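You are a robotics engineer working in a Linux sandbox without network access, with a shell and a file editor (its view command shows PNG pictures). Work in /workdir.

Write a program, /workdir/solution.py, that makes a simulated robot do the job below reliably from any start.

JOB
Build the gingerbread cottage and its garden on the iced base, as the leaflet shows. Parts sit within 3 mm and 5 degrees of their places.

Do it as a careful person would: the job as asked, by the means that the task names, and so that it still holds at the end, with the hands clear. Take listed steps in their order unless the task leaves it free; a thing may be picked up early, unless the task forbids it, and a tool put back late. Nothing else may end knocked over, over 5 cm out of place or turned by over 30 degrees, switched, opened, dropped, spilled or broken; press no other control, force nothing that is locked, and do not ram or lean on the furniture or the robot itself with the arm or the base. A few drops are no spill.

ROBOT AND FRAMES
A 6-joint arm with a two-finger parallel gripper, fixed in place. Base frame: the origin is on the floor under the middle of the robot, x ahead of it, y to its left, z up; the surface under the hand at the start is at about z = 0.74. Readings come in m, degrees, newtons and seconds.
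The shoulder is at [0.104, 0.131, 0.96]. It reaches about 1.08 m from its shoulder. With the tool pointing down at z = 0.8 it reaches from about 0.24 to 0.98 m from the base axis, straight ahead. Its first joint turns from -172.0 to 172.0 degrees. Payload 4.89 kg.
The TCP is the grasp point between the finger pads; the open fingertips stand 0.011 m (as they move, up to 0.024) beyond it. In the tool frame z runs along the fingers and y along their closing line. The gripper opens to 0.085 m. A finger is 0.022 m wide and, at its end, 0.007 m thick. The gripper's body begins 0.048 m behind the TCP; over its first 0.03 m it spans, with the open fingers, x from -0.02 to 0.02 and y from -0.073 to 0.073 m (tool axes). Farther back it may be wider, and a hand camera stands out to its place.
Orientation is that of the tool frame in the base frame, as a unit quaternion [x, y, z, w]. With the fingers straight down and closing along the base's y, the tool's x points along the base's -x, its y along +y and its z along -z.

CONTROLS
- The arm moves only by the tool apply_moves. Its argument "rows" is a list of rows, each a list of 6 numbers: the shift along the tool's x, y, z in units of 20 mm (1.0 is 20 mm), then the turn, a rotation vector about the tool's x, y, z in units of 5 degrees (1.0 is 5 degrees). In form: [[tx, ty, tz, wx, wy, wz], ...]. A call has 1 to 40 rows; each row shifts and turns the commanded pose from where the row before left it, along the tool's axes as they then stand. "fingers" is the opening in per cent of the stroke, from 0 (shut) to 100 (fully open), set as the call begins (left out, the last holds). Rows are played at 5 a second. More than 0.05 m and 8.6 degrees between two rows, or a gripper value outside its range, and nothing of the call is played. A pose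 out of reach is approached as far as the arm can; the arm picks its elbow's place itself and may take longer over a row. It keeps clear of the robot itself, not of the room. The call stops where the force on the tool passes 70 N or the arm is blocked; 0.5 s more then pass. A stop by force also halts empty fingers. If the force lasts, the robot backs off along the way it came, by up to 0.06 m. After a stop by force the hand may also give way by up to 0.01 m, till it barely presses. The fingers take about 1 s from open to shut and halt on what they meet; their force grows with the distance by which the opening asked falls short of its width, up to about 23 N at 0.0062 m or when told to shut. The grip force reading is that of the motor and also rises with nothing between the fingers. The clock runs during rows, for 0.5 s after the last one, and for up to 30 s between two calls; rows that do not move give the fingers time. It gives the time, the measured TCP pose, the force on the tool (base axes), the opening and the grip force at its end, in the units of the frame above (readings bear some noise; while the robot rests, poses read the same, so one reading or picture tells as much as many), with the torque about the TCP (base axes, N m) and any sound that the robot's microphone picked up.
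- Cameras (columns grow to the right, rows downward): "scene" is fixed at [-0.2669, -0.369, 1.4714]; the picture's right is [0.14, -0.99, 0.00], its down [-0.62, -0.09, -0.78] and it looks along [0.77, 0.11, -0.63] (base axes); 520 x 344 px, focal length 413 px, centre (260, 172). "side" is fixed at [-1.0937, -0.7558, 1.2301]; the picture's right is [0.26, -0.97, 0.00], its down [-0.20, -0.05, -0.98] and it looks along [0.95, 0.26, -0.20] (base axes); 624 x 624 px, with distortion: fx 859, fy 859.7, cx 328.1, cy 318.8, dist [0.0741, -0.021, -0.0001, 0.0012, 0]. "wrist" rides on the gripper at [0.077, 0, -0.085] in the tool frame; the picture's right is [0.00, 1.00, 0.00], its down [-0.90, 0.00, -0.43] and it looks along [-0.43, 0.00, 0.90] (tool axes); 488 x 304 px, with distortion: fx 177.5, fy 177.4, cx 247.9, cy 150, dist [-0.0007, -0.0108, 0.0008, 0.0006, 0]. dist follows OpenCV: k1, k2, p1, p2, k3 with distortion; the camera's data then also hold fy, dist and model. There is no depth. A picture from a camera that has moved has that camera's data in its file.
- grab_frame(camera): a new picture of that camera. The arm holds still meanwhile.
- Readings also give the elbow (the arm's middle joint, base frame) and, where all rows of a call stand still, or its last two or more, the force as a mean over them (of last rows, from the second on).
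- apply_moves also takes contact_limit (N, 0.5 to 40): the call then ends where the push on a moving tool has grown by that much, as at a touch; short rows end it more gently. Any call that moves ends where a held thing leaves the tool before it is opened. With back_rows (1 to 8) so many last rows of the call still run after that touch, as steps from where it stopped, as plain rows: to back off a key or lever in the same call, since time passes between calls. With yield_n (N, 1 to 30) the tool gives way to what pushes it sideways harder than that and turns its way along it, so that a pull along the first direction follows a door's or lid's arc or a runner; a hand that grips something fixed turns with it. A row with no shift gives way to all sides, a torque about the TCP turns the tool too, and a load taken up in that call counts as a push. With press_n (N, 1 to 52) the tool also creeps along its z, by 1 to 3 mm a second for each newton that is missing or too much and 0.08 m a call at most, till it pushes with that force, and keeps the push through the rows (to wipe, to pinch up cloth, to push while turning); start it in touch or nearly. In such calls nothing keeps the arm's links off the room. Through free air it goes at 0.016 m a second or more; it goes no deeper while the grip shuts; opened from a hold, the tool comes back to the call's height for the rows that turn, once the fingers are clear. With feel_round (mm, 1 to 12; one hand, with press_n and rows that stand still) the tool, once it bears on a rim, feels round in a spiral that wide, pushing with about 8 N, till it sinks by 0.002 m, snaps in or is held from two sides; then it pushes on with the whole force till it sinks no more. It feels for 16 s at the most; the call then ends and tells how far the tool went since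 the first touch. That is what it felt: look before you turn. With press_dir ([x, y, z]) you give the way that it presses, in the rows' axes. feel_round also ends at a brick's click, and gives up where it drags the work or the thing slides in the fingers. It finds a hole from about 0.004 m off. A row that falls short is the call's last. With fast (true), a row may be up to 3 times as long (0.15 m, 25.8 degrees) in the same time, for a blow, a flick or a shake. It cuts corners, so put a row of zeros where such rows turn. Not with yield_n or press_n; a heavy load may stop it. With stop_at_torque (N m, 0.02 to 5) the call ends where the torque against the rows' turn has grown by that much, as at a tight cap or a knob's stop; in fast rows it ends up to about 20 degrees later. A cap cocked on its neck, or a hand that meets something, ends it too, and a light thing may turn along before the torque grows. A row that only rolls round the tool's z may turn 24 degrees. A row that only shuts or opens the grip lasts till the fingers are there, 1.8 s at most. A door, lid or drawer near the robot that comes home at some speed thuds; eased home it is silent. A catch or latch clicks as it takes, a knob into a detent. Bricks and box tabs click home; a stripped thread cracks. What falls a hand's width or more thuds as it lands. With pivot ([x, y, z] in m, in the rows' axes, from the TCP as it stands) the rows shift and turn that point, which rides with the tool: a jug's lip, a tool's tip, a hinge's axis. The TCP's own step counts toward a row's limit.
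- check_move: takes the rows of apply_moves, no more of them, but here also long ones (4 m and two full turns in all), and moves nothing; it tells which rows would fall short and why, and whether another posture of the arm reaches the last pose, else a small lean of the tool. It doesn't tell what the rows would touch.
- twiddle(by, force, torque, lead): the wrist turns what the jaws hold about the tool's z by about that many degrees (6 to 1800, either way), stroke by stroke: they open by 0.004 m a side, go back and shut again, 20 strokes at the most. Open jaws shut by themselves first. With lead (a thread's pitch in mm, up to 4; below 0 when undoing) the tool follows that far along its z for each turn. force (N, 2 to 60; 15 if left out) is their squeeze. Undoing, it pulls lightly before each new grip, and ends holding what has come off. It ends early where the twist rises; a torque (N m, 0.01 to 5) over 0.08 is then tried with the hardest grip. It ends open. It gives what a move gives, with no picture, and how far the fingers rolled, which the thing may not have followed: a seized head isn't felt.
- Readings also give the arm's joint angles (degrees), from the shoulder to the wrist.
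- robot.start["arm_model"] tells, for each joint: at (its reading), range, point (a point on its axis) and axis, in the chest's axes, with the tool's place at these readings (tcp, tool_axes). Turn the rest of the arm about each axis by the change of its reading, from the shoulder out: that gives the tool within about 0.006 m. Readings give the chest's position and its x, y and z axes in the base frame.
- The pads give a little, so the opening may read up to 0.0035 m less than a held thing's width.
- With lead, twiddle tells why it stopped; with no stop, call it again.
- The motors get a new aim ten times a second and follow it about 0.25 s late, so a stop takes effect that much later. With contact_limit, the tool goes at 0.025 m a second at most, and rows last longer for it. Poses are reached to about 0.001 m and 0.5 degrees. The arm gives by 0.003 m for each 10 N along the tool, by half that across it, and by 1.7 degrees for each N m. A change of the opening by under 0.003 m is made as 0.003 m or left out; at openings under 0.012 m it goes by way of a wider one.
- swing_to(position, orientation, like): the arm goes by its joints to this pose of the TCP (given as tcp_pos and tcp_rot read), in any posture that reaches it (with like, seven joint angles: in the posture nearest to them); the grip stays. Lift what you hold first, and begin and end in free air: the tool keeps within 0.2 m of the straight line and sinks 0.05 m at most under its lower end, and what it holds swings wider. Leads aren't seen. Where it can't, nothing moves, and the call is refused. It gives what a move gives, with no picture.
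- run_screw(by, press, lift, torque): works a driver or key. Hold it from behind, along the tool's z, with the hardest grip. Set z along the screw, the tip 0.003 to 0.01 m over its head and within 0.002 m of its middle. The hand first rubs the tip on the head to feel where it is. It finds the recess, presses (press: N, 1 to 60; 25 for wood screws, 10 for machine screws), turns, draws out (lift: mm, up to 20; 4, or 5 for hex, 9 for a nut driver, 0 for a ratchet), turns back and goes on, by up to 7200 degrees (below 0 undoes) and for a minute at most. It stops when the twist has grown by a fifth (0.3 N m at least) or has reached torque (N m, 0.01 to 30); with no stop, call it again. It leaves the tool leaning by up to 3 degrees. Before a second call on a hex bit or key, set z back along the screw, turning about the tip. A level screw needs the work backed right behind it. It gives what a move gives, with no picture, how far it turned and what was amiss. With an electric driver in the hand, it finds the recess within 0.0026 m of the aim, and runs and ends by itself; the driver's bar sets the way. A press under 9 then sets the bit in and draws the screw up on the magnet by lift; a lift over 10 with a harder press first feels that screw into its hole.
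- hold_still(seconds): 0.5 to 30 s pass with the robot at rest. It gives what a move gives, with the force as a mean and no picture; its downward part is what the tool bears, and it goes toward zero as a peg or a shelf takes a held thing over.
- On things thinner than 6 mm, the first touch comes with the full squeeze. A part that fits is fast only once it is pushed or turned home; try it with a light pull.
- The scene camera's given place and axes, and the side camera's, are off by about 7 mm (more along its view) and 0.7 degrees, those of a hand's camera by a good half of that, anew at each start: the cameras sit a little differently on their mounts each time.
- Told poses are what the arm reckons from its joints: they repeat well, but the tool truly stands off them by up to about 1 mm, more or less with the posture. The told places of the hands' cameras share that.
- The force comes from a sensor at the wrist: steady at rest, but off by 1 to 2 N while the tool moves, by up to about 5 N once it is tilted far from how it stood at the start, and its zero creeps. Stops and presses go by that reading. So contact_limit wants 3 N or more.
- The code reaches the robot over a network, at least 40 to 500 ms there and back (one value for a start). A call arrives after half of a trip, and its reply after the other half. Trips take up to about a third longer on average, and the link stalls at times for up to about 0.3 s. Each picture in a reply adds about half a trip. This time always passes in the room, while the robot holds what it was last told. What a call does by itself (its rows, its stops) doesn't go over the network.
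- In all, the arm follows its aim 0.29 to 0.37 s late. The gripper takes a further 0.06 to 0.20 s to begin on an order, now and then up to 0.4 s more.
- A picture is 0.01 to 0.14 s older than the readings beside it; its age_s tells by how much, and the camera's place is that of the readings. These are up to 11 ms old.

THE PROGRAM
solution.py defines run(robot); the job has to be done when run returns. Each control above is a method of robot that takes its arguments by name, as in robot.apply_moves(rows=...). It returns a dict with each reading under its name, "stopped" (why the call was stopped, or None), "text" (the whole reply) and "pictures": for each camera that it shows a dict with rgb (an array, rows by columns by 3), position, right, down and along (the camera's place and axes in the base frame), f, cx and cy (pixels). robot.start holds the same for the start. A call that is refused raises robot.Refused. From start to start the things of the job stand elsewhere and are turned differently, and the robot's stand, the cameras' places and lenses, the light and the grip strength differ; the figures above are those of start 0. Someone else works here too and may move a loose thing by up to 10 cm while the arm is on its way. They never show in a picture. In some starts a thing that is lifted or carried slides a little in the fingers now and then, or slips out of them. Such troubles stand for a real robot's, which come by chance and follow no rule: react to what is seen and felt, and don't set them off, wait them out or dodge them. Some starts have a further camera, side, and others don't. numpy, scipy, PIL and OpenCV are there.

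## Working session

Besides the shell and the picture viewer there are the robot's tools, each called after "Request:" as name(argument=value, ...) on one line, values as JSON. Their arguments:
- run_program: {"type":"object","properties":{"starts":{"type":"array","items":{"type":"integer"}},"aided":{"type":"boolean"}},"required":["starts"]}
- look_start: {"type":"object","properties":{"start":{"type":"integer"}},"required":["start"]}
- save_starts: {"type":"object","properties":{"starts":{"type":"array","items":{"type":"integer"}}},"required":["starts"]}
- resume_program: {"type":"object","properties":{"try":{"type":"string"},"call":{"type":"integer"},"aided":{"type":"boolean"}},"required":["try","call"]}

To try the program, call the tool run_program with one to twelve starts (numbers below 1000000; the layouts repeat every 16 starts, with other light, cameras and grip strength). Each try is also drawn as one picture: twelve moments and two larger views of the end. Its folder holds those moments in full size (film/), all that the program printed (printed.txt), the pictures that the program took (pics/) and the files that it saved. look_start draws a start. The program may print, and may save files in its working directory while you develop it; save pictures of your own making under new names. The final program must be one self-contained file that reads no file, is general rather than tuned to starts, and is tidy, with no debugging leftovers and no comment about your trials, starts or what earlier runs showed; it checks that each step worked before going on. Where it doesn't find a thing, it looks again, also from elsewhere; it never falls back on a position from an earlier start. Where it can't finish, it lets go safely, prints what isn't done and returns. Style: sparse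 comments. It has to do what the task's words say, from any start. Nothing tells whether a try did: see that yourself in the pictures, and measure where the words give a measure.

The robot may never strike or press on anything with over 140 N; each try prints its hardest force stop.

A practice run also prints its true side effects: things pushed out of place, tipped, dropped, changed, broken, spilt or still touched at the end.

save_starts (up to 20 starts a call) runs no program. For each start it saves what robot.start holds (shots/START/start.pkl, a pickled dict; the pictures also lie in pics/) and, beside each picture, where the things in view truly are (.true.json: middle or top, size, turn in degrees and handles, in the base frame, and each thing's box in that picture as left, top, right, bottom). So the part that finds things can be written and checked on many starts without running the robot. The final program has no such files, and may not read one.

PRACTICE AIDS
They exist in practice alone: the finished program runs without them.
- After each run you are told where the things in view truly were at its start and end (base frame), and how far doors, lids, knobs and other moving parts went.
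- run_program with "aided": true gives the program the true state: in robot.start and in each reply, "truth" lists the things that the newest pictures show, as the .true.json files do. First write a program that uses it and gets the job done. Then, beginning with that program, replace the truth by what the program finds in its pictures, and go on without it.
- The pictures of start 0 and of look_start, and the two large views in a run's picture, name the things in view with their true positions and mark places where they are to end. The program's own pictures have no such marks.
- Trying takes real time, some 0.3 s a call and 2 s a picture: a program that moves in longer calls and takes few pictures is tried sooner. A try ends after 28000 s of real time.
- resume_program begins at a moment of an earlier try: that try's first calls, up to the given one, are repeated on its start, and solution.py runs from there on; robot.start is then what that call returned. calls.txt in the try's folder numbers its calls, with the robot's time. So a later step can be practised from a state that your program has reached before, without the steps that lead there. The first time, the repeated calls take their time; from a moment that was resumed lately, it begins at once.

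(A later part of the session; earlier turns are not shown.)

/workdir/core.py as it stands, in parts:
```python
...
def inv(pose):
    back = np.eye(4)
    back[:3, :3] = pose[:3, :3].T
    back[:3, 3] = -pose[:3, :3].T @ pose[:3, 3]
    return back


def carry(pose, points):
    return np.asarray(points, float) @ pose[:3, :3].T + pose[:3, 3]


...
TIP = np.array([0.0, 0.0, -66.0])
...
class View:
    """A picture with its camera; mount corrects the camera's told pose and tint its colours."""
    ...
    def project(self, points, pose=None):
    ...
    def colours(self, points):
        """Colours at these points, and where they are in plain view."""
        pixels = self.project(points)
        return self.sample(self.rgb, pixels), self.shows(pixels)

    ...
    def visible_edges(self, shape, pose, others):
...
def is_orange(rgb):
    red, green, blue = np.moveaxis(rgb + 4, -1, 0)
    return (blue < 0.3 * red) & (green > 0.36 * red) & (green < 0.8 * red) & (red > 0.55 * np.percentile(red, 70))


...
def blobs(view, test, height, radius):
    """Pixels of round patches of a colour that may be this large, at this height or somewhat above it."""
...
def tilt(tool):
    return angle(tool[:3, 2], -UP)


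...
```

```bash
cd /workdir && S=3 python3 tmp/fits.py 038:13 46 && cp tmp/a.png tmp/a1.png && S=3 python3 tmp/fits.py 038:20 28 11 && python3 -c "
import cv2,numpy as np
a=cv2.imread('tmp/a1.png');b=cv2.imread('tmp/a.png')
im=np.hstack([a,b]);cv2.imwrite('tmp/a.png',cv2.resize(im,None,fx=.7,fy=.7,interpolation=cv2.INTER_AREA))"; sed -n 1,18p runs/038_start20/printed.txt | cut -c1-170
```

```text
  fit#0 BASE_TOP v[3] 0.98 by [1.2, 0.6, -1.4] [0.0, 0.0, 0.2] at [603.8, -312.8, 748.6] [-0.0, -0.0, -134.8]
  fit#1 BASE_TOP v[4] 0.96 by [0.3, 0.4, -1.0] [-0.1, 0.1, -0.0] at [1.3, 1.4, -1.0] [-0.1, 0.1, -0.0]
  fit#2 BASE_TOP v[5] 0.99 by [-0.3, -0.5, 1.2] [-0.1, 0.0, 0.0] at [1.7, 1.5, 1.2] [-0.1, 0.0, 0.0]
  fit#3 BASE_TOP v[6] 1.00 by [0.2, 0.3, -0.4] [0.1, -0.1, 0.0] at [9.2, 1.3, -0.4] [0.1, -0.1, 0.0]
  fit#4 BASE_TOP v[7] 0.93 by [0.6, -0.2, 0.7] [-0.1, -0.1, 0.0] at [10.6, -1.2, 0.7] [-0.1, -0.1, 0.0]
  fit#5 BASE_TOP v[8] 0.99 by [0.3, -0.4, 0.7] [-0.1, -0.0, 0.0] at [1.3, -6.4, 0.7] [-0.1, -0.0, 0.0]
  fit#6 BASE_TOP v[9] 1.00 by [0.0, -0.5, -0.9] [-0.1, -0.0, -0.0] at [1.0, -5.5, -0.9] [-0.1, -0.0, -0.0]
  mount [-2.8, -3.6, -1.9] [-0.0, -0.3, 0.3] board [598.2, -314.8, 749.1] [-0.0, -0.0, -135.2] tint [1.04 1.   0.99]
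== hunt left roof t=28 cpu 4 call 14
  fit#7 ROOF v[12, 13] 0.84 by [-0.1, -0.3, -0.1] [0.0, -0.1, 0.2] at [239.8, -88.6, -0.1] [-0.0, -0.1, -90.1]
== hunt right roof t=42 cpu 9 call 23
  fit#8 ROOF v[16, 17] 0.91 by [-0.1, -0.3, 0.0] [-0.0, -0.1, 0.3] at [239.8, 11.2, 0.0] [-0.1, -0.1, -90.0]
== hunt lollipop t=59 cpu 13 call 31
  fit#9 BALL v[20, 21] 0.87 by [-1.2, 2.0, 1.4] [0.0, 0.0, 0.0] at [-355.0, -3.6, 14.7] [0.0, 0.0, 135.2]
  fit#10 LOLLIPOP v[20, 21] 0.61 by [-0.0, 0.2, -0.1] [1.5, -0.7, -0.0] at [-355.0, -3.9, 14.8] [-145.7, 22.7, 85.1]
== confirm right wall t=77 cpu 14 call 39
  fit#11 WALL v[22] 0.82 by [-0.6, -0.2, -0.4] [-0.2, 0.0, -0.2] at [-300.6, -30.2, -0.4] [0.5, 0.0, -0.2]
== fetch right wall t=79 cpu 14 call 41
```

View /workdir/tmp/a.png

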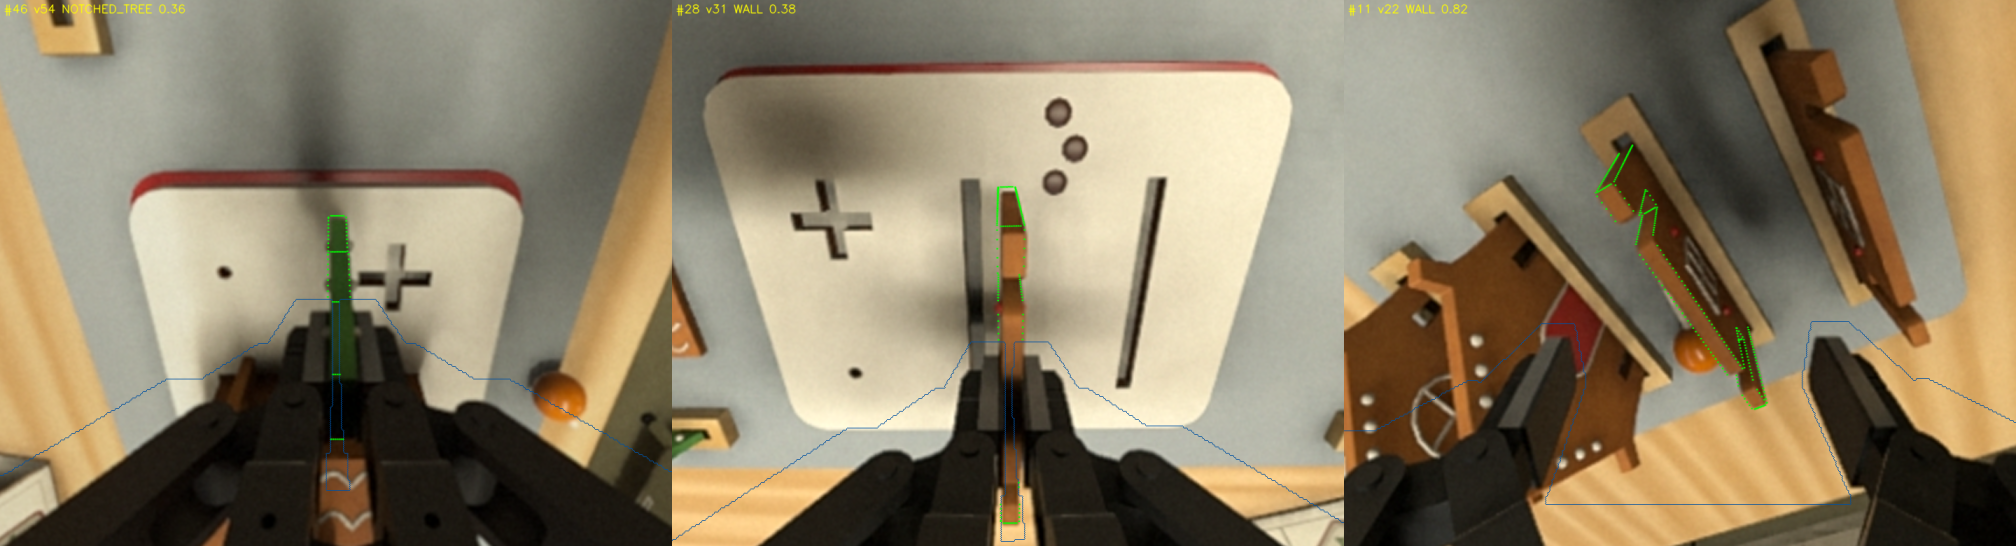

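```bash
cd /workdir && for d in runs/038_start*; do echo -n "$(basename $d): "; grep -A2 "touch-down" $d/printed.txt | grep fit# | awk '{printf "%s:%s ", substr($2,1,4), $4}'; echo; done
cat > tmp/why.py <<'E'
import sys; sys.path.insert(0,'/workdir')
from core import *
import pickle
L=pickle.load(open('/workdir/runs/038_start20/log.pkl','rb'))
import glob
st=pickle.load(open(sorted(glob.glob('/workdir/shots/*/start.pkl'))[0],'rb'))
print(sorted(glob.glob('/workdir/shots/*')))
print(L['calls'][0]['joint angles'], L['calls'][0]['chest position'], st['chest position'])
for c in L['calls']:
    if 76<c['clock']<90: print(c['clock'], c['tcp_pos'], c['joint angles'])
f=L['fits'][10]; p=inv(f[6])@f[3]; print(carry(p,TIP))
E
python3 tmp/why.py
```

```text
038_start11: WALL:0.79 WALL:0.82 GABL:0.92 GABL:0.80 NOTC:0.72 POIN:0.82 
038_start12: WALL:0.64 WALL:0.72 GABL:0.45 GABL:0.49 NOTC:0.30 
038_start13: WALL:0.80 WALL:0.84 GABL:0.60 GABL:0.62 NOTC:0.36 NOTC:0.61 POIN:0.72 
038_start14: WALL:0.48 WALL:0.43 GABL:0.66 GABL:0.50 NOTC:0.44 POIN:0.68 
038_start15: WALL:0.78 WALL:0.51 WALL:0.76 GABL:0.49 GABL:0.58 NOTC:0.74 POIN:0.77 
038_start16: WALL:0.44 WALL:0.47 GABL:0.56 GABL:0.51 NOTC:0.66 POIN:0.58 
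038_start17: WALL:0.46 WALL:0.43 WALL:0.44 WALL:0.40 GABL:0.63 GABL:0.67 NOTC:0.74 POIN:0.63 
038_start20: WALL:0.38 WALL:0.56 WALL:0.82 GABL:0.89 GABL:0.58 NOTC:0.57 POIN:0.82 
['/workdir/shots/0', '/workdir/shots/1', '/workdir/shots/10', '/workdir/shots/11', '/workdir/shots/12', '/workdir/shots/13', '/workdir/shots/14', '/workdir/shots/15', '/workdir/shots/2', '/workdir/shots/3', '/workdir/shots/4', '/workdir/shots/5', '/workdir/shots/6', '/workdir/shots/7', '/workdir/shots/8', '/workdir/shots/9']
[-11.0, 0.3, 0.0, 103.6, 103.8, 90.0, -11.0] [-0.0001, -0.0, 0.9599] [0.0, 0.0001, 0.9601]
76.8 [0.8064, -0.0633, 0.8777] [-15.1, 41.7, 0.0, 71.6, 112.0, 90.3, -15.0]
79.0 [0.7895, -0.0827, 0.8489] [-17.8, 39.4, 0.0, 82.1, 125.3, 87.6, -32.3]
81.5 [0.7895, -0.0826, 0.8489] [-17.8, 39.4, 0.0, 82.1, 125.3, 87.7, -32.3]
85.4 [0.7168, -0.0822, 0.817] [-14.0, 34.4, 0.0, 108.7, 165.2, 103.0, 28.5]
87.0 [0.7193, -0.0857, 0.8171] [-14.2, 34.6, 0.0, 108.1, 164.9, 103.1, 28.7]
[-300.38988124  -22.1660184    47.082439  ]
```

```bash
cd /workdir && S=3 python3 tmp/fits.py 038:20 10; grep -n -i "lollipop" runs/038_start20/printed.txt | head -20; python3 - <<'E'
import pickle,sys
sys.path.insert(0,'/workdir')
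from core import *
for s in (11,12,13,14,15,16,17,20):
    L=pickle.load(open('/workdir/runs/038_start%d/log.pkl'%s,'rb'))
    b=L['fits'][-1][6]
    for i,f in enumerate(L['fits']):
        if f[1]=='LOLLIPOP':
            t=[t for t in (L['truth'][f[0][0]] or []) if 'lolli' in t['name'] and 'stand' not in t['name']]
            p=inv(b)@f[3]
            print(s,i,'%.2f'%f[4],'ball',np.round(p[:3,3]),'tip',np.round(carry(p,TIP)),'mid',np.round(carry(p,0.39*TIP)), [(x['name'],np.round(carry(inv(b),np.array(x['centre'])*1000)),x['tilt']) for x in t])
E
```

```text
13:== hunt lollipop t=59 cpu 13 call 31
15:  fit#10 LOLLIPOP v[20, 21] 0.61 by [-0.0, 0.2, -0.1] [1.5, -0.7, -0.0] at [-355.0, -3.9, 14.8] [-145.7, 22.7, 85.1]
224:== confirm lollipop t=675 cpu 50 call 314
225:== confirm lollipop t=675 cpu 50 call 314
227:  fit#82 LOLLIPOP v[81, 82] 0.51 by [0.2, 0.2, -0.0] [1.1, 0.7, 0.0] at [-355.7, -3.4, 13.4] [-141.4, 19.3, 94.0]
229:  fit#84 LOLLIPOP v[81, 83] 0.48 by [0.0, -0.0, 0.0] [-0.5, -0.7, -0.0] at [-357.0, -4.4, 18.3] [101.2, 26.9, -117.9]
231:  fit#86 LOLLIPOP v[82, 83] 0.75 by [-0.1, 0.1, -0.0] [1.9, 0.1, -0.0] at [-355.3, -3.7, 14.0] [-115.9, 5.1, 133.1]
232:== fetch lollipop t=688 cpu 52 call 320
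236:lollipop: the fingers met something
245:== confirm lollipop t=717 cpu 54 call 333
246:== confirm lollipop t=717 cpu 54 call 333
248:  fit#92 LOLLIPOP v[88, 89] 0.53 by [-0.1, 0.0, 0.2] [0.6, -0.2, -0.0] at [-354.9, -3.2, 15.5] [93.8, 1.9, -150.8]
250:  fit#94 LOLLIPOP v[88, 90] 0.60 by [-0.0, 0.2, 0.1] [2.4, -0.7, 0.0] at [-354.9, -3.1, 15.6] [98.1, 1.3, -147.4]
251:== fetch lollipop t=728 cpu 55 call 339
255:lollipop: the fingers met something
264:== confirm lollipop t=761 cpu 57 call 352
265:== confirm lollipop t=761 cpu 57 call 352
267:  fit#100 LOLLIPOP v[95, 96] 0.53 by [0.0, 0.0, -0.1] [-0.6, 1.2, -0.0] at [-354.9, -2.7, 14.7] [89.1, 4.8, -150.8]
269:  fit#102 LOLLIPOP v[95, 97] 0.68 by [0.0, 0.1, 0.1] [1.3, -0.9, -0.0] at [-355.8, -3.5, 16.4] [101.0, 1.2, -146.7]
270:== fetch lollipop t=772 cpu 58 call 358
11 10 0.84 ball [-184.    1.   16.] tip [-129.  -32.    5.] mid [-163.  -12.   11.] [('orange lollipop', array([-161.,  -12.,   11.]), 79)]
11 56 0.71 ball [-196.  -36.   16.] tip [-132.  -37.   -1.] mid [-171.  -37.    9.] [('orange lollipop', array([-170.,  -37.,   11.]), 79)]
11 59 0.87 ball [73. 58. 74.] tip [82. 52.  9.] mid [76. 55. 49.] [('orange lollipop', array([77., 56., 49.]), 11)]
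11 61 0.83 ball [73. 62. 73.] tip [83. 52.  9.] mid [77. 58. 48.] [('orange lollipop', array([77., 59., 49.]), 13)]
11 63 0.93 ball [82. 52. 75.] tip [84. 52.  9.] mid [83. 52. 49.] [('orange lollipop', array([84., 52., 49.]), 0)]
11 67 0.93 ball [82. 52. 74.] tip [83. 52.  8.] mid [83. 52. 49.] [('orange lollipop', array([84., 52., 49.]), 0)]
13 10 0.82 ball [ -10. -137.   16.] tip [ -53. -183.   -6.] mid [ -27. -155.    7.] [('orange lollipop', array([ -26., -154.,    7.]), 70)]
13 66 0.78 ball [  -5. -143.   16.] tip [ -55. -180.   -6.] mid [ -24. -157.    7.] [('orange lollipop', array([ -24., -156.,    7.]), 70)]
13 69 0.90 ball [93. 57. 74.] tip [82. 51.  9.] mid [89. 55. 49.] [('orange lollipop', array([88., 56., 49.]), 12)]
13 71 0.92 ball [93. 62. 73.] tip [81. 51.  9.] mid [89. 58. 48.] [('orange lollipop', array([88., 59., 48.]), 15)]
13 73 0.85 ball [74. 40. 73.] tip [82. 53.  9.] mid [77. 45. 48.] [('orange lollipop', array([78., 46., 49.]), 13)]
13 75 0.95 ball [82. 52. 75.] tip [83. 52.  9.] mid [83. 52. 49.] [('orange lollipop', array([83., 54., 49.]), 0)]
13 79 0.95 ball [82. 52. 75.] tip [83. 52.  9.] mid [83. 52. 49.] [('orange lollipop', array([83., 54., 49.]), 0)]
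14 10 0.77 ball [-102.  168.    5.] tip [-43. 138.   4.] mid [-79. 156.   5.] [('orange lollipop', array([-81., 157.,   5.]), 89)]
14 56 0.73 ball [-102.  168.    5.] tip [-44. 138.   5.] mid [-79. 156.   5.] [('orange lollipop', array([-81., 157.,   5.]), 89)]
14 59 0.93 ball [214. -10.  14.] tip [212.  55.   5.] mid [214.  15.  11.] [('orange lollipop', array([213.,  15.,  11.]), 80)]
14 62 0.85 ball [93. 43. 73.] tip [82. 52.  9.] mid [88. 47. 48.] [('orange lollipop', array([87., 47., 49.]), 13)]
14 64 0.96 ball [93. 43. 73.] tip [82. 52.  9.] mid [89. 46. 48.] [('orange lollipop', array([88., 48., 49.]), 13)]
14 66 0.95 ball [72. 50. 74.] tip [83. 52.  9.] mid [76. 51. 49.] [('orange lollipop', array([75., 52., 49.]), 10)]
14 68 0.90 ball [72. 40. 73.] tip [83. 52.  9.] mid [76. 45. 48.] [('orange lollipop', array([76., 46., 48.]), 15)]
14 70 0.88 ball [75. 40. 73.] tip [82. 53.  9.] mid [78. 45. 48.] [('orange lollipop', array([77., 46., 49.]), 13)]
14 72 0.92 ball [72. 40. 73.] tip [83. 52.  9.] mid [76. 45. 48.] [('orange lollipop', array([75., 46., 49.]), 15)]
14 74 0.89 ball [84. 53. 74.] tip [83. 52.  8.] mid [84. 53. 49.] [('orange lollipop', array([82., 53., 49.]), 2)]
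14 78 0.91 ball [84. 53. 75.] tip [83. 52.  9.] mid [84. 53. 49.] [('orange lollipop', array([82., 53., 49.]), 2)]
15 10 0.74 ball [-404.   10.   14.] tip [-382.  -51.    5.] mid [-396.  -14.   11.] [('orange lollipop', array([-395.,  -11.,   11.]), 80)]
15 76 0.60 ball [-404.   10.   15.] tip [-381.  -51.    9.] mid [-395.  -14.   13.] [('orange lollipop', array([-395.,  -12.,   11.]), 79)]
15 79 0.95 ball [-182.  -26.   15.] tip [-187.   39.    6.] mid [-184.   -1.   11.] [('orange lollipop', array([-183.,   -1.,   11.]), 80)]
15 82 0.87 ball [93. 55. 74.] tip [82. 51.  9.] mid [89. 53. 48.] [('orange lollipop', array([89., 55., 49.]), 11)]
15 84 0.93 ball [93. 62. 73.] tip [82. 50.  9.] mid [89. 57. 48.] [('orange lollipop', array([90., 59., 48.]), 15)]
15 86 0.95 ball [80. 51. 75.] tip [82. 50.  9.] mid [81. 51. 49.] [('orange lollipop', array([82., 52., 49.]), 1)]
15 90 0.92 ball [81. 51. 75.] tip [82. 50.  9.] mid [81. 51. 49.] [('orange lollipop', array([82., 52., 49.]), 1)]
16 10 0.79 ball [-175.  166.    5.] tip [-207.  109.    5.] mid [-187.  144.    5.] [('orange lollipop', array([-188.,  144.,    5.]), 89)]
16 55 0.76 ball [-175.  167.    5.] tip [-206.  109.    5.] mid [-187.  144.    5.] [('orange lollipop', array([-188.,  144.,    5.]), 89)]
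16 58 0.95 ball [-176.  100.   15.] tip [-175.  165.    3.] mid [-175.  125.   11.] [('orange lollipop', array([-176.,  125.,   10.]), 77)]
16 61 0.97 ball [-179.   50.   15.] tip [-177.  115.    5.] mid [-178.   75.   11.] [('orange lollipop', array([-179.,   74.,   11.]), 80)]
16 64 0.84 ball [81. 61. 74.] tip [82. 52.  9.] mid [82. 58. 49.] [('orange lollipop', array([81., 57., 49.]), 9)]
16 66 0.88 ball [73. 62. 73.] tip [82. 51.  9.] mid [77. 57. 48.] [('orange lollipop', array([76., 58., 49.]), 13)]
16 68 0.94 ball [92. 48. 74.] tip [82. 51.  9.] mid [88. 49. 48.] [('orange lollipop', array([87., 49., 49.]), 10)]
16 70 0.93 ball [92. 42. 73.] tip [82. 52.  9.] mid [88. 46. 48.] [('orange lollipop', array([87., 46., 49.]), 13)]
16 72 0.89 ball [76. 62. 74.] tip [83. 52.  9.] mid [79. 58. 48.] [('orange lollipop', array([78., 57., 49.]), 11)]
16 74 0.86 ball [74. 62. 73.] tip [83. 52.  9.] mid [77. 58. 48.] [('orange lollipop', array([76., 57., 49.]), 13)]
16 76 0.81 ball [81. 51. 75.] tip [82. 52.  9.] mid [82. 51. 49.] [('orange lollipop', array([81., 51., 49.]), 2)]
16 81 0.93 ball [81. 51. 75.] tip [82. 52.  9.] mid [81. 51. 49.] [('orange lollipop', array([81., 51., 49.]), 2)]
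17 10 0.72 ball [-43. 139.  15.] tip [-106.  134.   -3.] mid [-67. 137.   8.] [('orange lollipop', array([-68., 135.,  11.]), 80)]
17 59 0.72 ball [-43. 139.  15.] tip [-104.  136.  -10.] mid [-66. 138.   6.] [('orange lollipop', array([-69., 135.,  11.]), 80)]
20 10 0.61 ball [-355.   -4.   15.] tip [-300.  -22.   47.] mid [-334.  -11.   27.] [('orange lollipop', array([-329.,   -7.,   11.]), 79)]
20 82 0.51 ball [-356.   -3.   13.] tip [-297.  -20.   39.] mid [-333.  -10.   23.] [('orange lollipop', array([-329.,   -7.,   11.]), 80)]
20 84 0.48 ball [-357.   -4.   18.] tip [-300.   28.    8.] mid [-335.    8.   14.] [('orange lollipop', array([-329.,   -7.,   11.]), 80)]
20 86 0.75 ball [-355.   -4.   14.] tip [-290.   -9.    5.] mid [-330.   -6.   10.] [('orange lollipop', array([-329.,   -7.,   11.]), 80)]
20 92 0.53 ball [-355.   -3.   15.] tip [-296.   -1.  -14.] mid [-332.   -2.    4.] [('orange lollipop', array([-329.,   -7.,   11.]), 80)]
20 94 0.60 ball [-355.   -3.   16.] tip [-294.   -0.  -10.] mid [-331.   -2.    6.] [('orange lollipop', array([-329.,   -7.,   11.]), 80)]
20 100 0.53 ball [-355.   -3.   15.] tip [-297.    3.  -17.] mid [-333.   -0.    2.] [('orange lollipop', array([-329.,   -7.,   11.]), 80)]
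20 102 0.68 ball [-356.   -4.   16.] tip [-294.   -2.   -7.] mid [-332.   -3.    7.] [('orange lollipop', array([-329.,   -7.,   11.]), 80)]
20 108 0.53 ball [-355.   -3.   16.] tip [-297.    1.  -17.] mid [-332.   -1.    3.] [('orange lollipop', array([-329.,   -7.,   11.]), 80)]
20 110 0.30 ball [-355.   -6.   17.] tip [-308.  -26.   59.] mid [-337.  -14.   33.] [('orange lollipop', array([-329.,   -7.,   11.]), 80)]
20 112 0.39 ball [-355.   -3.   14.] tip [-298.  -21.   43.] mid [-333.  -10.   26.] [('orange lollipop', array([-329.,   -7.,   11.]), 80)]
20 114 0.70 ball [-355.   -4.   14.] tip [-289.   -9.    7.] mid [-329.   -6.   11.] [('orange lollipop', array([-329.,   -7.,   11.]), 80)]
20 117 0.93 ball [-180.  -24.   15.] tip [-175.   41.    6.] mid [-178.    1.   11.] [('orange lollipop', array([-177.,    0.,   11.]), 80)]
20 120 0.81 ball [83. 50. 75.] tip [83. 51.  9.] mid [83. 50. 49.] [('orange lollipop', array([83., 50., 49.]), 2)]
20 124 0.78 ball [83. 50. 75.] tip [82. 51.  9.] mid [82. 50. 49.] [('orange lollipop', array([83., 50., 49.]), 2)]
```

View /workdir/tmp/a.png

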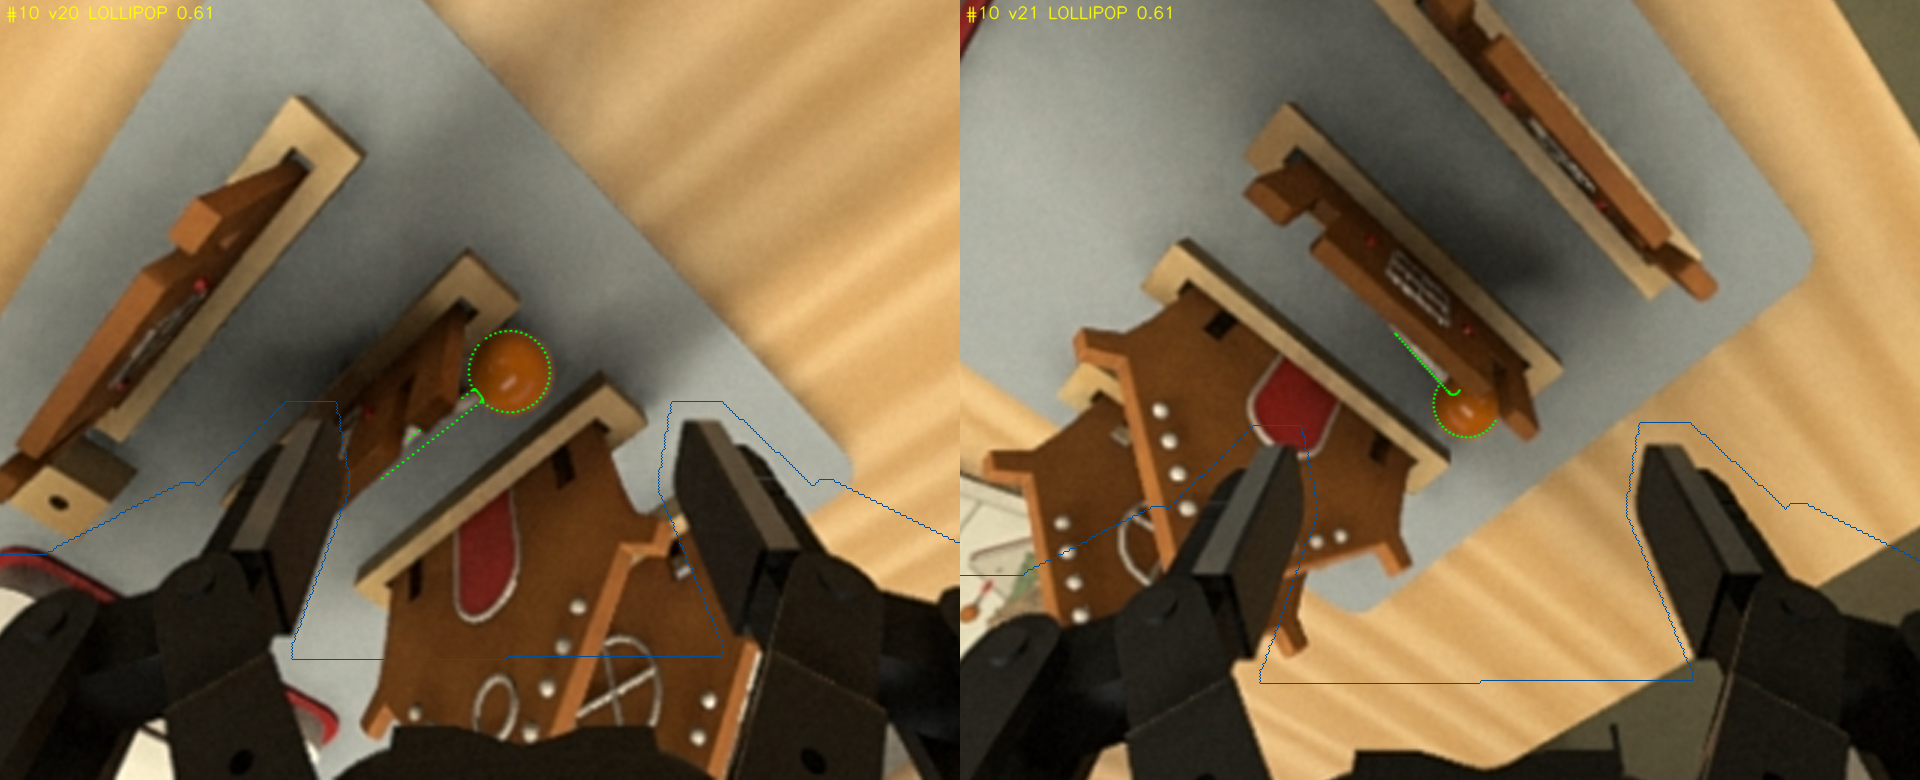

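```bash
cd /workdir && sed -n 232,310p runs/038_start20/printed.txt | grep -v "fit#\|confirm" | cut -c1-170; echo; sed -n 9,20p runs/038_start12/printed.txt | cut -c1-170; python3 - <<'E'
import pickle,sys
sys.path.insert(0,'/workdir')
from core import *
L=pickle.load(open('/workdir/runs/038_start12/log.pkl','rb'))
b=L['fits'][-1][6]
for i in range(17,50):
    v=View(*L['views'][i])
    t=[t for t in (L['truth'][i] or []) if 'orange lolli' in t['name']]
    if t:
        c=np.array(t[0]['centre'])*1000
        print(i,np.round(carry(inv(b),v.eye)),np.round(carry(inv(b),c)),np.round(v.project(c)),np.round(blobs(v,is_orange,b[2,3]+15,15)).tolist())
E
```

```text
== fetch lollipop t=688 cpu 52 call 320
  grip Grip w 28.5 [-18.1, -3.5, 5.9] [-134.7, -16.8, -110.0] tilt 12
  feel left 2.74 [-0.1 -0.1 -2.7] stop [0.5 0.4 0.7] w 36.0 g 0.1
lollipop: the fingers met something
  feel left 0.00 [-0.3 -0.4  0.3]  [ 0.2  0.  -1. ] w 36.0 g 0.2
  feel left 0.00 [0.3 0.1 0.7]  [-0.4  0.1 -0.6] w 36.0 g 0.0
== fetch lollipop t=728 cpu 55 call 339
  grip Grip w 28.5 [-14.0, -3.5, 6.6] [-48.6, 111.2, -17.3] tilt 12
  feel left 6.52 [-0.7  0.6 -6.5] stop [-1.5  2.1 -1. ] w 42.8 g 0.1
lollipop: the fingers met something
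  feel left 0.00 [-0.5  0.1 -1.3]  [-0.3  0.1 -1.1] w 42.8 g 0.0
  feel left 0.00 [-0.6 -0.3 -0.3]  [ 0.4  0.2 -0.8] w 42.8 g 0.1
== fetch lollipop t=772 cpu 58 call 358
  grip Grip w 28.5 [-12.9, -1.3, 9.2] [142.5, 43.1, 87.2] tilt 12
  feel left 2.92 [ 0.3 -0.1 -2.9] stop [-1.3  0.6  0.2] w 42.8 g 0.0
lollipop: the fingers met something
  feel left 0.00 [ 0.3  0.2 -0.1]  [ 0.1 -0.2 -1. ] w 42.8 g 0.1
  feel left 0.00 [0.2 0.5 0.2]  [ 0.5 -0.3 -0.6] w 42.8 g 0.0
== fetch lollipop t=814 cpu 62 call 378
  grip Grip w 28.5 [-18.9, -3.9, 1.4] [-12.1, 99.3, 6.5] tilt 12
  feel left 0.00 [-0.3  0.2 -0.9]  [-0.7  0.3  1.9] w 35.6 g 0.0
  grasped w 28.4 g 10.0 held [-1.6, -0.1, 19.2] [12.1, -99.6, -6.3]
== put lollipop t=827 cpu 63 call 385
== put_aside lollipop t=827 cpu 63 call 385
  rest at [-180.0, -25.5, 14.3] [67.5, 62.8, -75.1]
  feel left 3.68 [ 0.1  0.9 -3.6] stop [ 0.4 -0.7  0.7] w 28.4 g 9.8
== fetch lollipop t=850 cpu 64 call 394
  grip Grip w 28.5 [-14.5, -1.3, 6.3] [-8.6, 120.4, 0.8] tilt 24
  feel left 0.00 [-0.5  0.5  0. ]  [ 0.5 -0.5  0.5] w 42.0 g 0.0
  grasped w 28.4 g 8.3 held [-1.5, -0.6, 15.8] [8.7, -120.3, -0.8]

== hunt left roof t=28 cpu 4 call 14
  fit#7 ROOF v[12, 13] 0.93 by [-0.2, 0.1, 0.0] [0.0, -0.1, 0.3] at [240.3, -89.0, 0.0] [-0.1, -0.1, -90.1]
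== hunt right roof t=44 cpu 9 call 23
  fit#8 ROOF v[16, 17] 0.87 by [-0.2, -0.0, 0.3] [0.0, 0.2, 0.4] at [240.2, 10.2, 0.3] [0.2, 0.1, -90.0]
== hunt lollipop t=61 cpu 14 call 31
lollipop: it was not found
  feel left 0.00 [0.4 0.7 0.4]  [-0.7  1.9 -0.7] w 78.5 g 0.0
  feel left 0.00 [0.8 0.2 0.9]  [ 0.7  1.1 -1.8] w 78.5 g 0.1
== confirm right wall t=187 cpu 15 call 105
  fit#9 WALL v[54] 0.83 by [-0.3, -0.1, -0.3] [-0.3, -0.0, -0.2] at [-300.3, -30.1, -0.3] [0.4, -0.0, -0.2]
== fetch right wall t=194 cpu 15 call 107
  grip Clasp w 7 [0.0, 0.0, 66.0] [-180.0, 0.0, 0.0] tilt 0
17 [305. -57. 175.] [-371.  153.    7.] [382. 357.] []
18 [-259. -110.  263.] [-371.  153.    7.] [310. 267.] [[319.0, 271.0], [289.0, 260.0]]
19 [-139. -110.  263.] [-371.  153.    7.] [378. 266.] []
20 [-308.   57.  264.] [-371.  153.    7.] [317.  64.] [[313.0, 43.0]]
21 [-307.  -62.  264.] [-371.  153.    7.] [404.  65.] []
22 [-220. -109.  264.] [-371.  153.    7.] [333. 268.] []
23 [-100. -109.  264.] [-371.  153.    7.] [401. 267.] []
24 [-390. -110.  263.] [-371.  153.    7.] [234. 267.] [[215.0, 278.0], [211.0, 264.0], [248.0, 266.0]]
25 [-270. -110.  263.] [-371.  153.    7.] [304. 267.] [[235.0, 282.0], [310.0, 271.0], [283.0, 255.0]]
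26 [-412.    7.  240.] [-371.  153.    7.] [295. 166.] [[305.0, 155.0]]
27 [-283.    8.  240.] [-371.  153.    7.] [220. 184.] [[235.0, 194.0]]
28 [-347.  -19.  240.] [-371.  153.    7.] [260. 188.] [[276.0, 186.0]]
29 [-263.  104.  240.] [-371.  153.    7.] [186. 136.] [[188.0, 156.0]]
30 [-417.   24.  234.] [-371.  153.    7.] [287. 163.] [[297.0, 150.0]]
31 [-288.   25.  234.] [-371.  153.    7.] [225. 178.] [[240.0, 188.0]]
32 [-352.   -2.  234.] [-371.  153.    7.] [258. 181.] [[275.0, 180.0]]
33 [-267.  119.  234.] [-371.  153.    7.] [198. 139.] [[200.0, 160.0]]
34 [ -60. -220.  263.] [-371.  153.    7.] [408. 313.] [[443.0, 251.0]]
35 [  61. -220.  263.] [-371.  153.    7.] [461. 306.] [[484.0, 279.0], [463.0, 248.0], [470.0, 199.0]]
36 [-61.  11. 264.] [-371.  153.    7.] [438. 204.] []
37 [ 60.  11. 264.] [-371.  153.    7.] [500. 201.] []
38 [  90. -109.  263.] [-371.  153.    7.] [492. 259.] []
39 [ 210. -109.  264.] [-371.  153.    7.] [534. 252.] []
40 [ 280. -109.  264.] [-371.  153.    7.] [569. 252.] []
41 [ 400. -109.  264.] [-371.  153.    7.] [627. 252.] []
42 [ -97. -109.  262.] [-371.  153.    7.] [198. 314.] []
43 [-36.  -3. 263.] [-371.  153.    7.] [262. 315.] []
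44 [-266. -108.  263.] [-371.  153.    7.] [142. 246.] []
45 [-206.   -4.  262.] [-371.  153.    7.] [214. 247.] [[222.0, 258.0], [190.0, 237.0]]
46 [  64. -218.  263.] [-371.  153.    7.] [197. 380.] []
47 [ 123. -113.  263.] [-371.  153.    7.] [253. 381.] []
48 [ 64.  13. 264.] [-371.  153.    7.] [294. 344.] []
49 [124. 116. 263.] [-371.  153.    7.] [353. 342.] []
```

```bash
cd /workdir && python3 - <<'E'
import pickle,sys
sys.path.insert(0,'/workdir')
from core import *
L=pickle.load(open('/workdir/runs/038_start12/log.pkl','rb'))
ims=[]
for i in (20,21,26,27,28,29):
    v=View(*L['views'][i]); im=v.rgb[:,:,::-1].clip(0,255).astype('u1').copy()
    m=is_orange(v.rgb).astype('u1')
    im=cv2.resize(im,None,fx=1.35,fy=1.35,interpolation=cv2.INTER_CUBIC)
    cs=cv2.findContours(cv2.resize(m,None,fx=1.35,fy=1.35),cv2.RETR_LIST,cv2.CHAIN_APPROX_NONE)[0]; cv2.drawContours(im,cs,-1,(0,255,0),1)
    cv2.putText(im,str(i),(5,18),0,0.6,(0,255,255),1); ims.append(im)
cv2.imwrite('tmp/a.png',np.vstack([np.hstack(ims[:3]),np.hstack(ims[3:])]))
E
```

```text
(no output)
```

View /workdir/tmp/a.png

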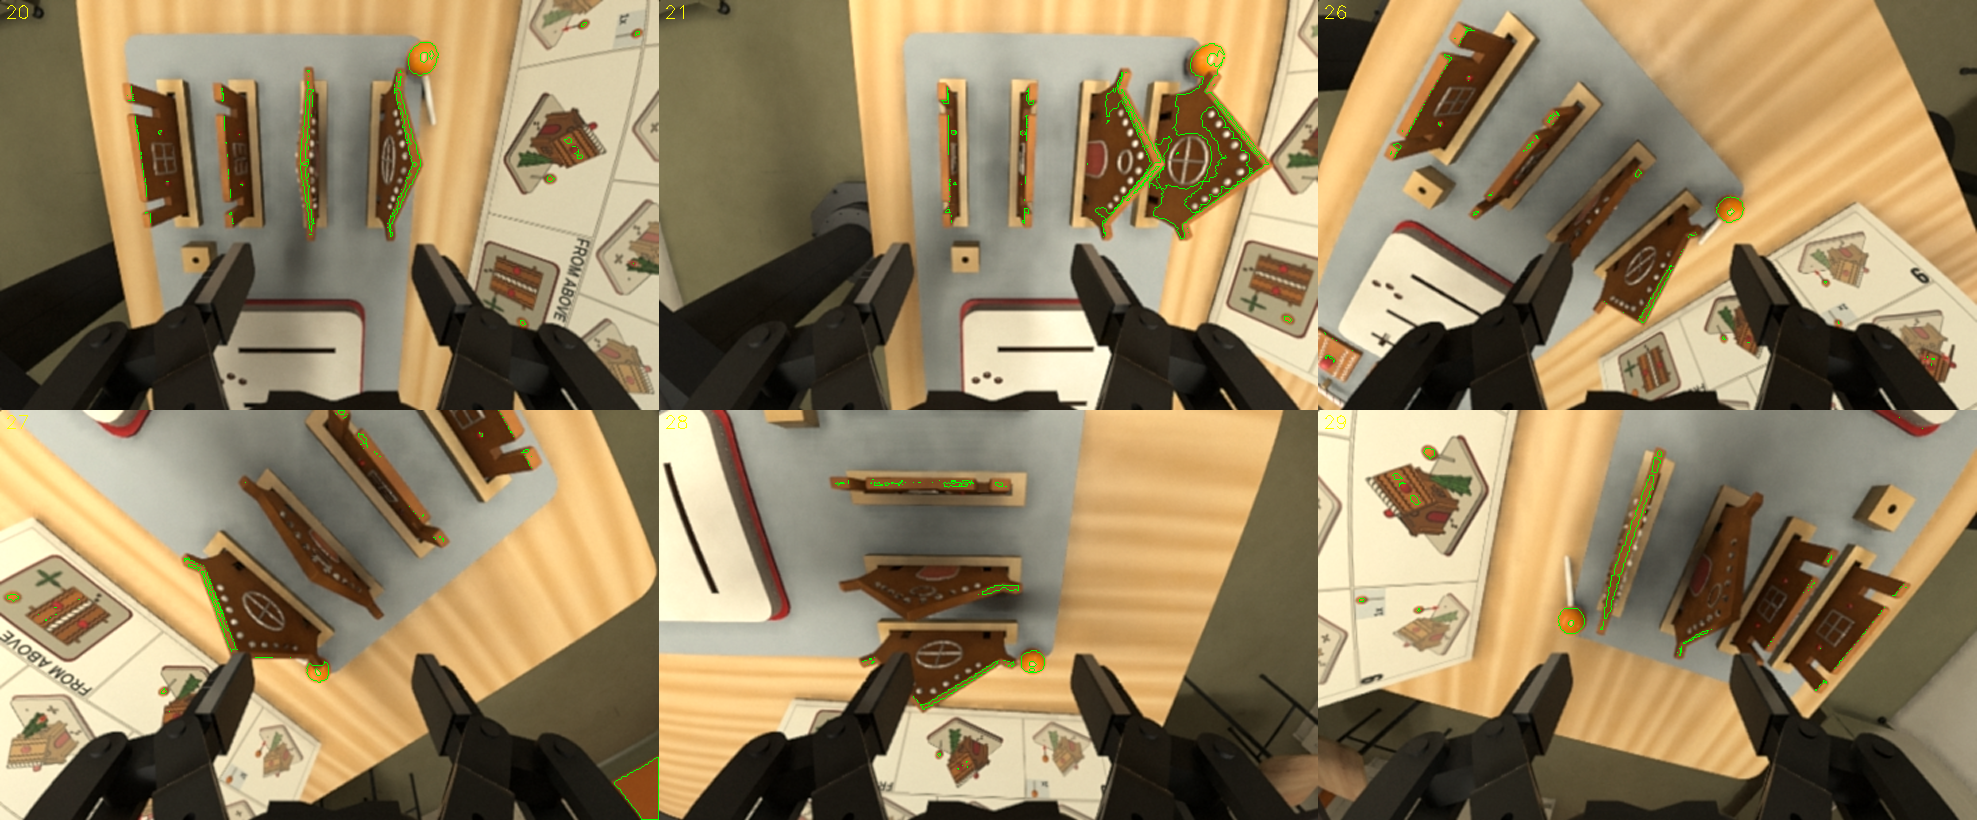

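```bash
cd /workdir && grep -n -A14 "== put door gable" runs/037_start6/printed.txt | head -40 | cut -c1-170; cat > tmp/cover.py <<'E'
import pickle,sys,glob
sys.path.insert(0,'/workdir')
from core import *
import core
for run in sorted(glob.glob('/workdir/runs/03[78]_start*')):
    L=pickle.load(open(run+'/log.pkl','rb')); out=[]
    for f in L['fits']:
        n=f[0][-1]; h=L['held'][n]
        if h and h[2]==f[1] and f[1] in('WALL','GABLE','NOTCHED_TREE','POINTED_TREE'):
            v=View(*L['views'][n]); sh=getattr(core,f[1])
            if tilt(v.tool)>3: continue
            rims=v.visible_edges(sh,f[3],())[:,:3]*(1,0,1)
            col,seen=v.colours(carry(f[3],rims))
            test=is_green if 'TREE' in f[1] else is_brown
            out.append('%s %.2f/%.2f'%(f[1][:2],f[4],test(col[seen]).mean()))
    print(run[-10:],' '.join(out))
E
python3 tmp/cover.py
```

```text
73:== put door gable t=282 cpu 20 call 135
74-  feel left 0.00 [ 0.5 -0.3  0.6]  [0.6 0.  0.7] w 6.6 g 5.6
75-  touch-down: held [-0.1, -0.0, 100.5] [180.0, -0.0, -0.0]
76-  T v46 true-est [-54.2   0.   12. ] tilt 77
77-  fit#28 GABLE v[46] 0.28 by [0.0, 0.1, 0.0] [-0.1, 0.0, 0.0] at [-29.8, -34.2, 87.8] [0.1, 0.2, 0.1]
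78-  fit#29 BASE_TOP v[46] 0.98 by [0.5, 0.3, 0.0] [0.0, 0.0, -0.0] at [0.5, 0.3, 0.0] [0.0, 0.0, -0.0]
79-  feel left 23.37 [ -0.3  -0.1 -23.4] stop [1.2 0.  0. ] w 6.6 g 6.2
80-  feel left 0.00 [ 0.1 -0.7  0.2]  [ 0.2 -0.3 -0.4] w 6.6 g 5.4
81-  touch-down: held [-0.2, -0.1, 98.8] [179.9, -0.1, -0.0]
82-  T v47 true-est [-54.1  -0.1  11.6] tilt 78
83-  fit#30 GABLE v[47] 0.19 by [0.0, 0.0, 0.0] [-0.0, -0.0, 0.0] at [-29.7, -34.1, 87.2] [0.2, 0.0, -0.4]
84-  fit#31 BASE_TOP v[47] 1.00 by [0.3, 0.2, -0.0] [0.0, 0.0, -0.1] at [0.3, 0.2, -0.0] [0.0, 0.0, -0.1]
85-  feel left 23.83 [ -0.1  -0.2 -23.8] stop [ 0.7 -0.2  0.3] w 6.6 g 5.8
86-  feel left 0.00 [-0.2  0.4  0.3]  [1.3 0.  0.2] w 6.6 g 5.7
87-  touch-down: held [-0.2, -0.1, 97.0] [179.9, -0.1, 0.0]
--
106:== put door gable t=404 cpu 21 call 177
107-  feel left 0.00 [ 0.6 -0.1 -1.4]  [ 0.3 -1.   3.4] w 6.6 g 5.7
108-  touch-down: held [-0.2, -0.2, 95.0] [179.7, -0.3, 0.0]
109-  T v51 true-est [-53.7  -1.1  10.2] tilt 79
110-  fit#38 GABLE v[51] 0.25 by [-0.0, -0.1, 0.0] [0.1, 0.0, -0.1] at [-30.1, -34.6, 88.6] [0.3, -0.1, 0.1]
111-  fit#39 BASE_TOP v[51] 0.99 by [0.4, 0.4, 0.0] [0.0, 0.0, -0.1] at [0.4, 0.4, 0.0] [0.0, 0.0, -0.1]
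112-  feel left 26.17 [  0.4  -0.6 -26.2] stop [ 0.3 -0.3  0.6] w 6.6 g 6.0
113-  feel left 1.20 [ 0.1 -0.5 -1.2] stop [ 0.9 -0.8  1.4] w 6.6 g 5.1
114-  touch-down: held [-0.2, -0.1, 94.7] [179.8, -0.2, 0.0]
115-  T v52 true-est [-53.5  -0.9   9.7] tilt 79
116-  fit#40 GABLE v[52] 0.13 by [0.0, -0.0, 0.0] [0.0, 0.0, 0.0] at [-29.5, -35.8, 88.1] [-0.2, -0.1, 0.2]
117-  fit#41 BASE_TOP v[52] 0.99 by [0.1, 0.3, 0.1] [0.0, 0.0, -0.1] at [0.1, 0.3, 0.1] [0.0, 0.0, -0.1]
118-  feel left 26.07 [  0.1  -0.6 -26.1] stop [-0.1  0.1 -0.1] w 6.6 g 5.3
119-  feel left 1.30 [ 0.7 -1.1 -1.3] stop [0.6 0.  1.2] w 6.6 g 5.6
120-  touch-down: held [-0.2, -0.1, 94.5] [179.8, -0.3, 0.0]
--
139:== put door gable t=527 cpu 22 call 221
140-  feel left 0.90 [-0.  -0.4 -0.9] stop [0.8 0.  1.9] w 6.6 g 5.7
141-  touch-down: held [-0.2, -0.2, 92.9] [179.7, -0.5, -0.0]
142-  T v56 true-est [-52.2   0.    9.8] tilt 79
143-  fit#48 GABLE v[56] 0.33 by [-0.0, 0.1, 0.0] [-0.0, -0.0, 0.1] at [-30.9, -35.3, 88.0] [-0.3, -0.0, 0.0]
144-  fit#49 BASE_TOP v[56] 1.00 by [0.4, 0.2, 0.1] [0.0, 0.0, -0.1] at [0.4, 0.2, 0.1] [0.0, 0.0, -0.1]
145-  feel left 25.40 [  0.3  -0.4 -25.4] stop [ 1.3  0.  -0.6] w 6.6 g 5.4
146-  feel left 0.80 [ 0.7 -0.8 -0.8] stop [ 1.1 -0.5  1.7] w 6.6 g 5.3
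37_start10 WA 0.83/0.88 WA 0.91/0.90 GA 0.57/0.91 GA 0.61/0.89 NO 0.89/0.75 PO 0.69/0.83
37_start11 WA 0.78/1.00 WA 0.66/1.00 WA 0.48/0.88 WA 0.53/0.81 WA 0.46/0.63 WA 0.45/0.47 WA 0.51/0.43 WA 0.55/0.25 WA 0.58/0.25 WA 0.58/0.24 WA 0.48/0.15 WA 0.61/0.13 WA 0.63/0.11 WA 0.65/0.14 WA 0.60/0.09 WA 0.69/0.08 WA 0.57/0.06 WA 0.65/0.08 WA 0.60/0.06 WA 0.68/0.93 WA 0.76/0.89 WA 0.64/0.69 WA 0.69/0.85 WA 0.74/0.84 WA 0.82/0.82 WA 0.70/0.88 WA 0.74/0.87 WA 0.81/0.84 WA 0.53/0.82 WA 0.54/0.87 WA 0.68/0.74
037_start2 WA 0.96/0.90 WA 0.63/0.91 GA 0.80/0.87 GA 0.79/0.87 NO 0.47/0.72 PO 0.86/0.84
037_start3 WA 0.81/0.90 WA 0.64/0.91 GA 0.54/0.88 GA 0.56/0.88 NO 0.66/0.73 PO 0.70/0.89
037_start5 WA 0.34/0.81 WA 0.16/0.68 WA 0.62/0.79 GA 0.55/0.92 GA 0.58/0.93 NO 0.53/0.81 PO 0.66/0.91
037_start6 WA 0.93/0.88 WA 0.64/0.83 GA 0.78/0.82 GA 0.28/0.40 GA 0.19/0.36 GA 0.25/0.39 GA 0.19/0.39 GA 0.32/0.42 GA 0.25/0.42 GA 0.13/0.41 GA 0.21/0.42 GA 0.21/0.43 GA 0.24/0.44 GA 0.33/0.43 GA 0.33/0.45 GA 0.26/0.44 GA 0.40/0.36 GA 0.70/0.81 NO 0.66/0.71 PO 0.71/0.84
037_start8 WA 0.64/0.92 WA 0.68/0.92 GA 0.57/0.87 GA 0.71/0.91 NO 0.77/0.74 PO 0.64/0.96
037_start9 WA 0.28/0.99 WA 0.74/0.93 WA 0.18/1.00 GA 0.60/0.89 GA 0.80/0.91 NO 0.63/0.74 PO 0.61/0.89 PO 0.60/1.00 PO 0.75/0.81
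38_start11 WA 0.79/1.00 WA 0.82/1.00 GA 0.92/0.92 GA 0.80/0.91 NO 0.72/0.82 PO 0.82/0.95
38_start12 WA 0.64/0.84 WA 0.72/0.92 GA 0.45/0.81 GA 0.49/0.92 NO 0.30/0.30
38_start13 WA 0.80/0.91 WA 0.84/1.00 GA 0.60/0.80 GA 0.62/0.81 NO 0.36/0.72 NO 0.61/0.73 PO 0.72/0.86
38_start14 WA 0.48/0.83 WA 0.43/0.78 GA 0.66/0.80 GA 0.50/0.80 NO 0.44/0.74 PO 0.68/0.81
38_start15 WA 0.78/0.91 WA 0.51/0.83 WA 0.76/1.00 GA 0.49/0.76 GA 0.58/0.83 NO 0.74/0.75 PO 0.77/0.85
38_start16 WA 0.44/0.84 WA 0.47/0.85 GA 0.56/0.84 GA 0.51/0.81 NO 0.66/0.74 PO 0.58/0.80
38_start17 WA 0.46/0.79 WA 0.43/0.77 WA 0.44/0.80 WA 0.40/0.80 GA 0.63/0.82 GA 0.67/0.81 NO 0.74/0.77 PO 0.63/0.80
38_start20 WA 0.38/0.83 WA 0.56/0.86 WA 0.82/0.88 GA 0.89/0.89 GA 0.58/0.87 NO 0.57/0.72 PO 0.82/0.85
```

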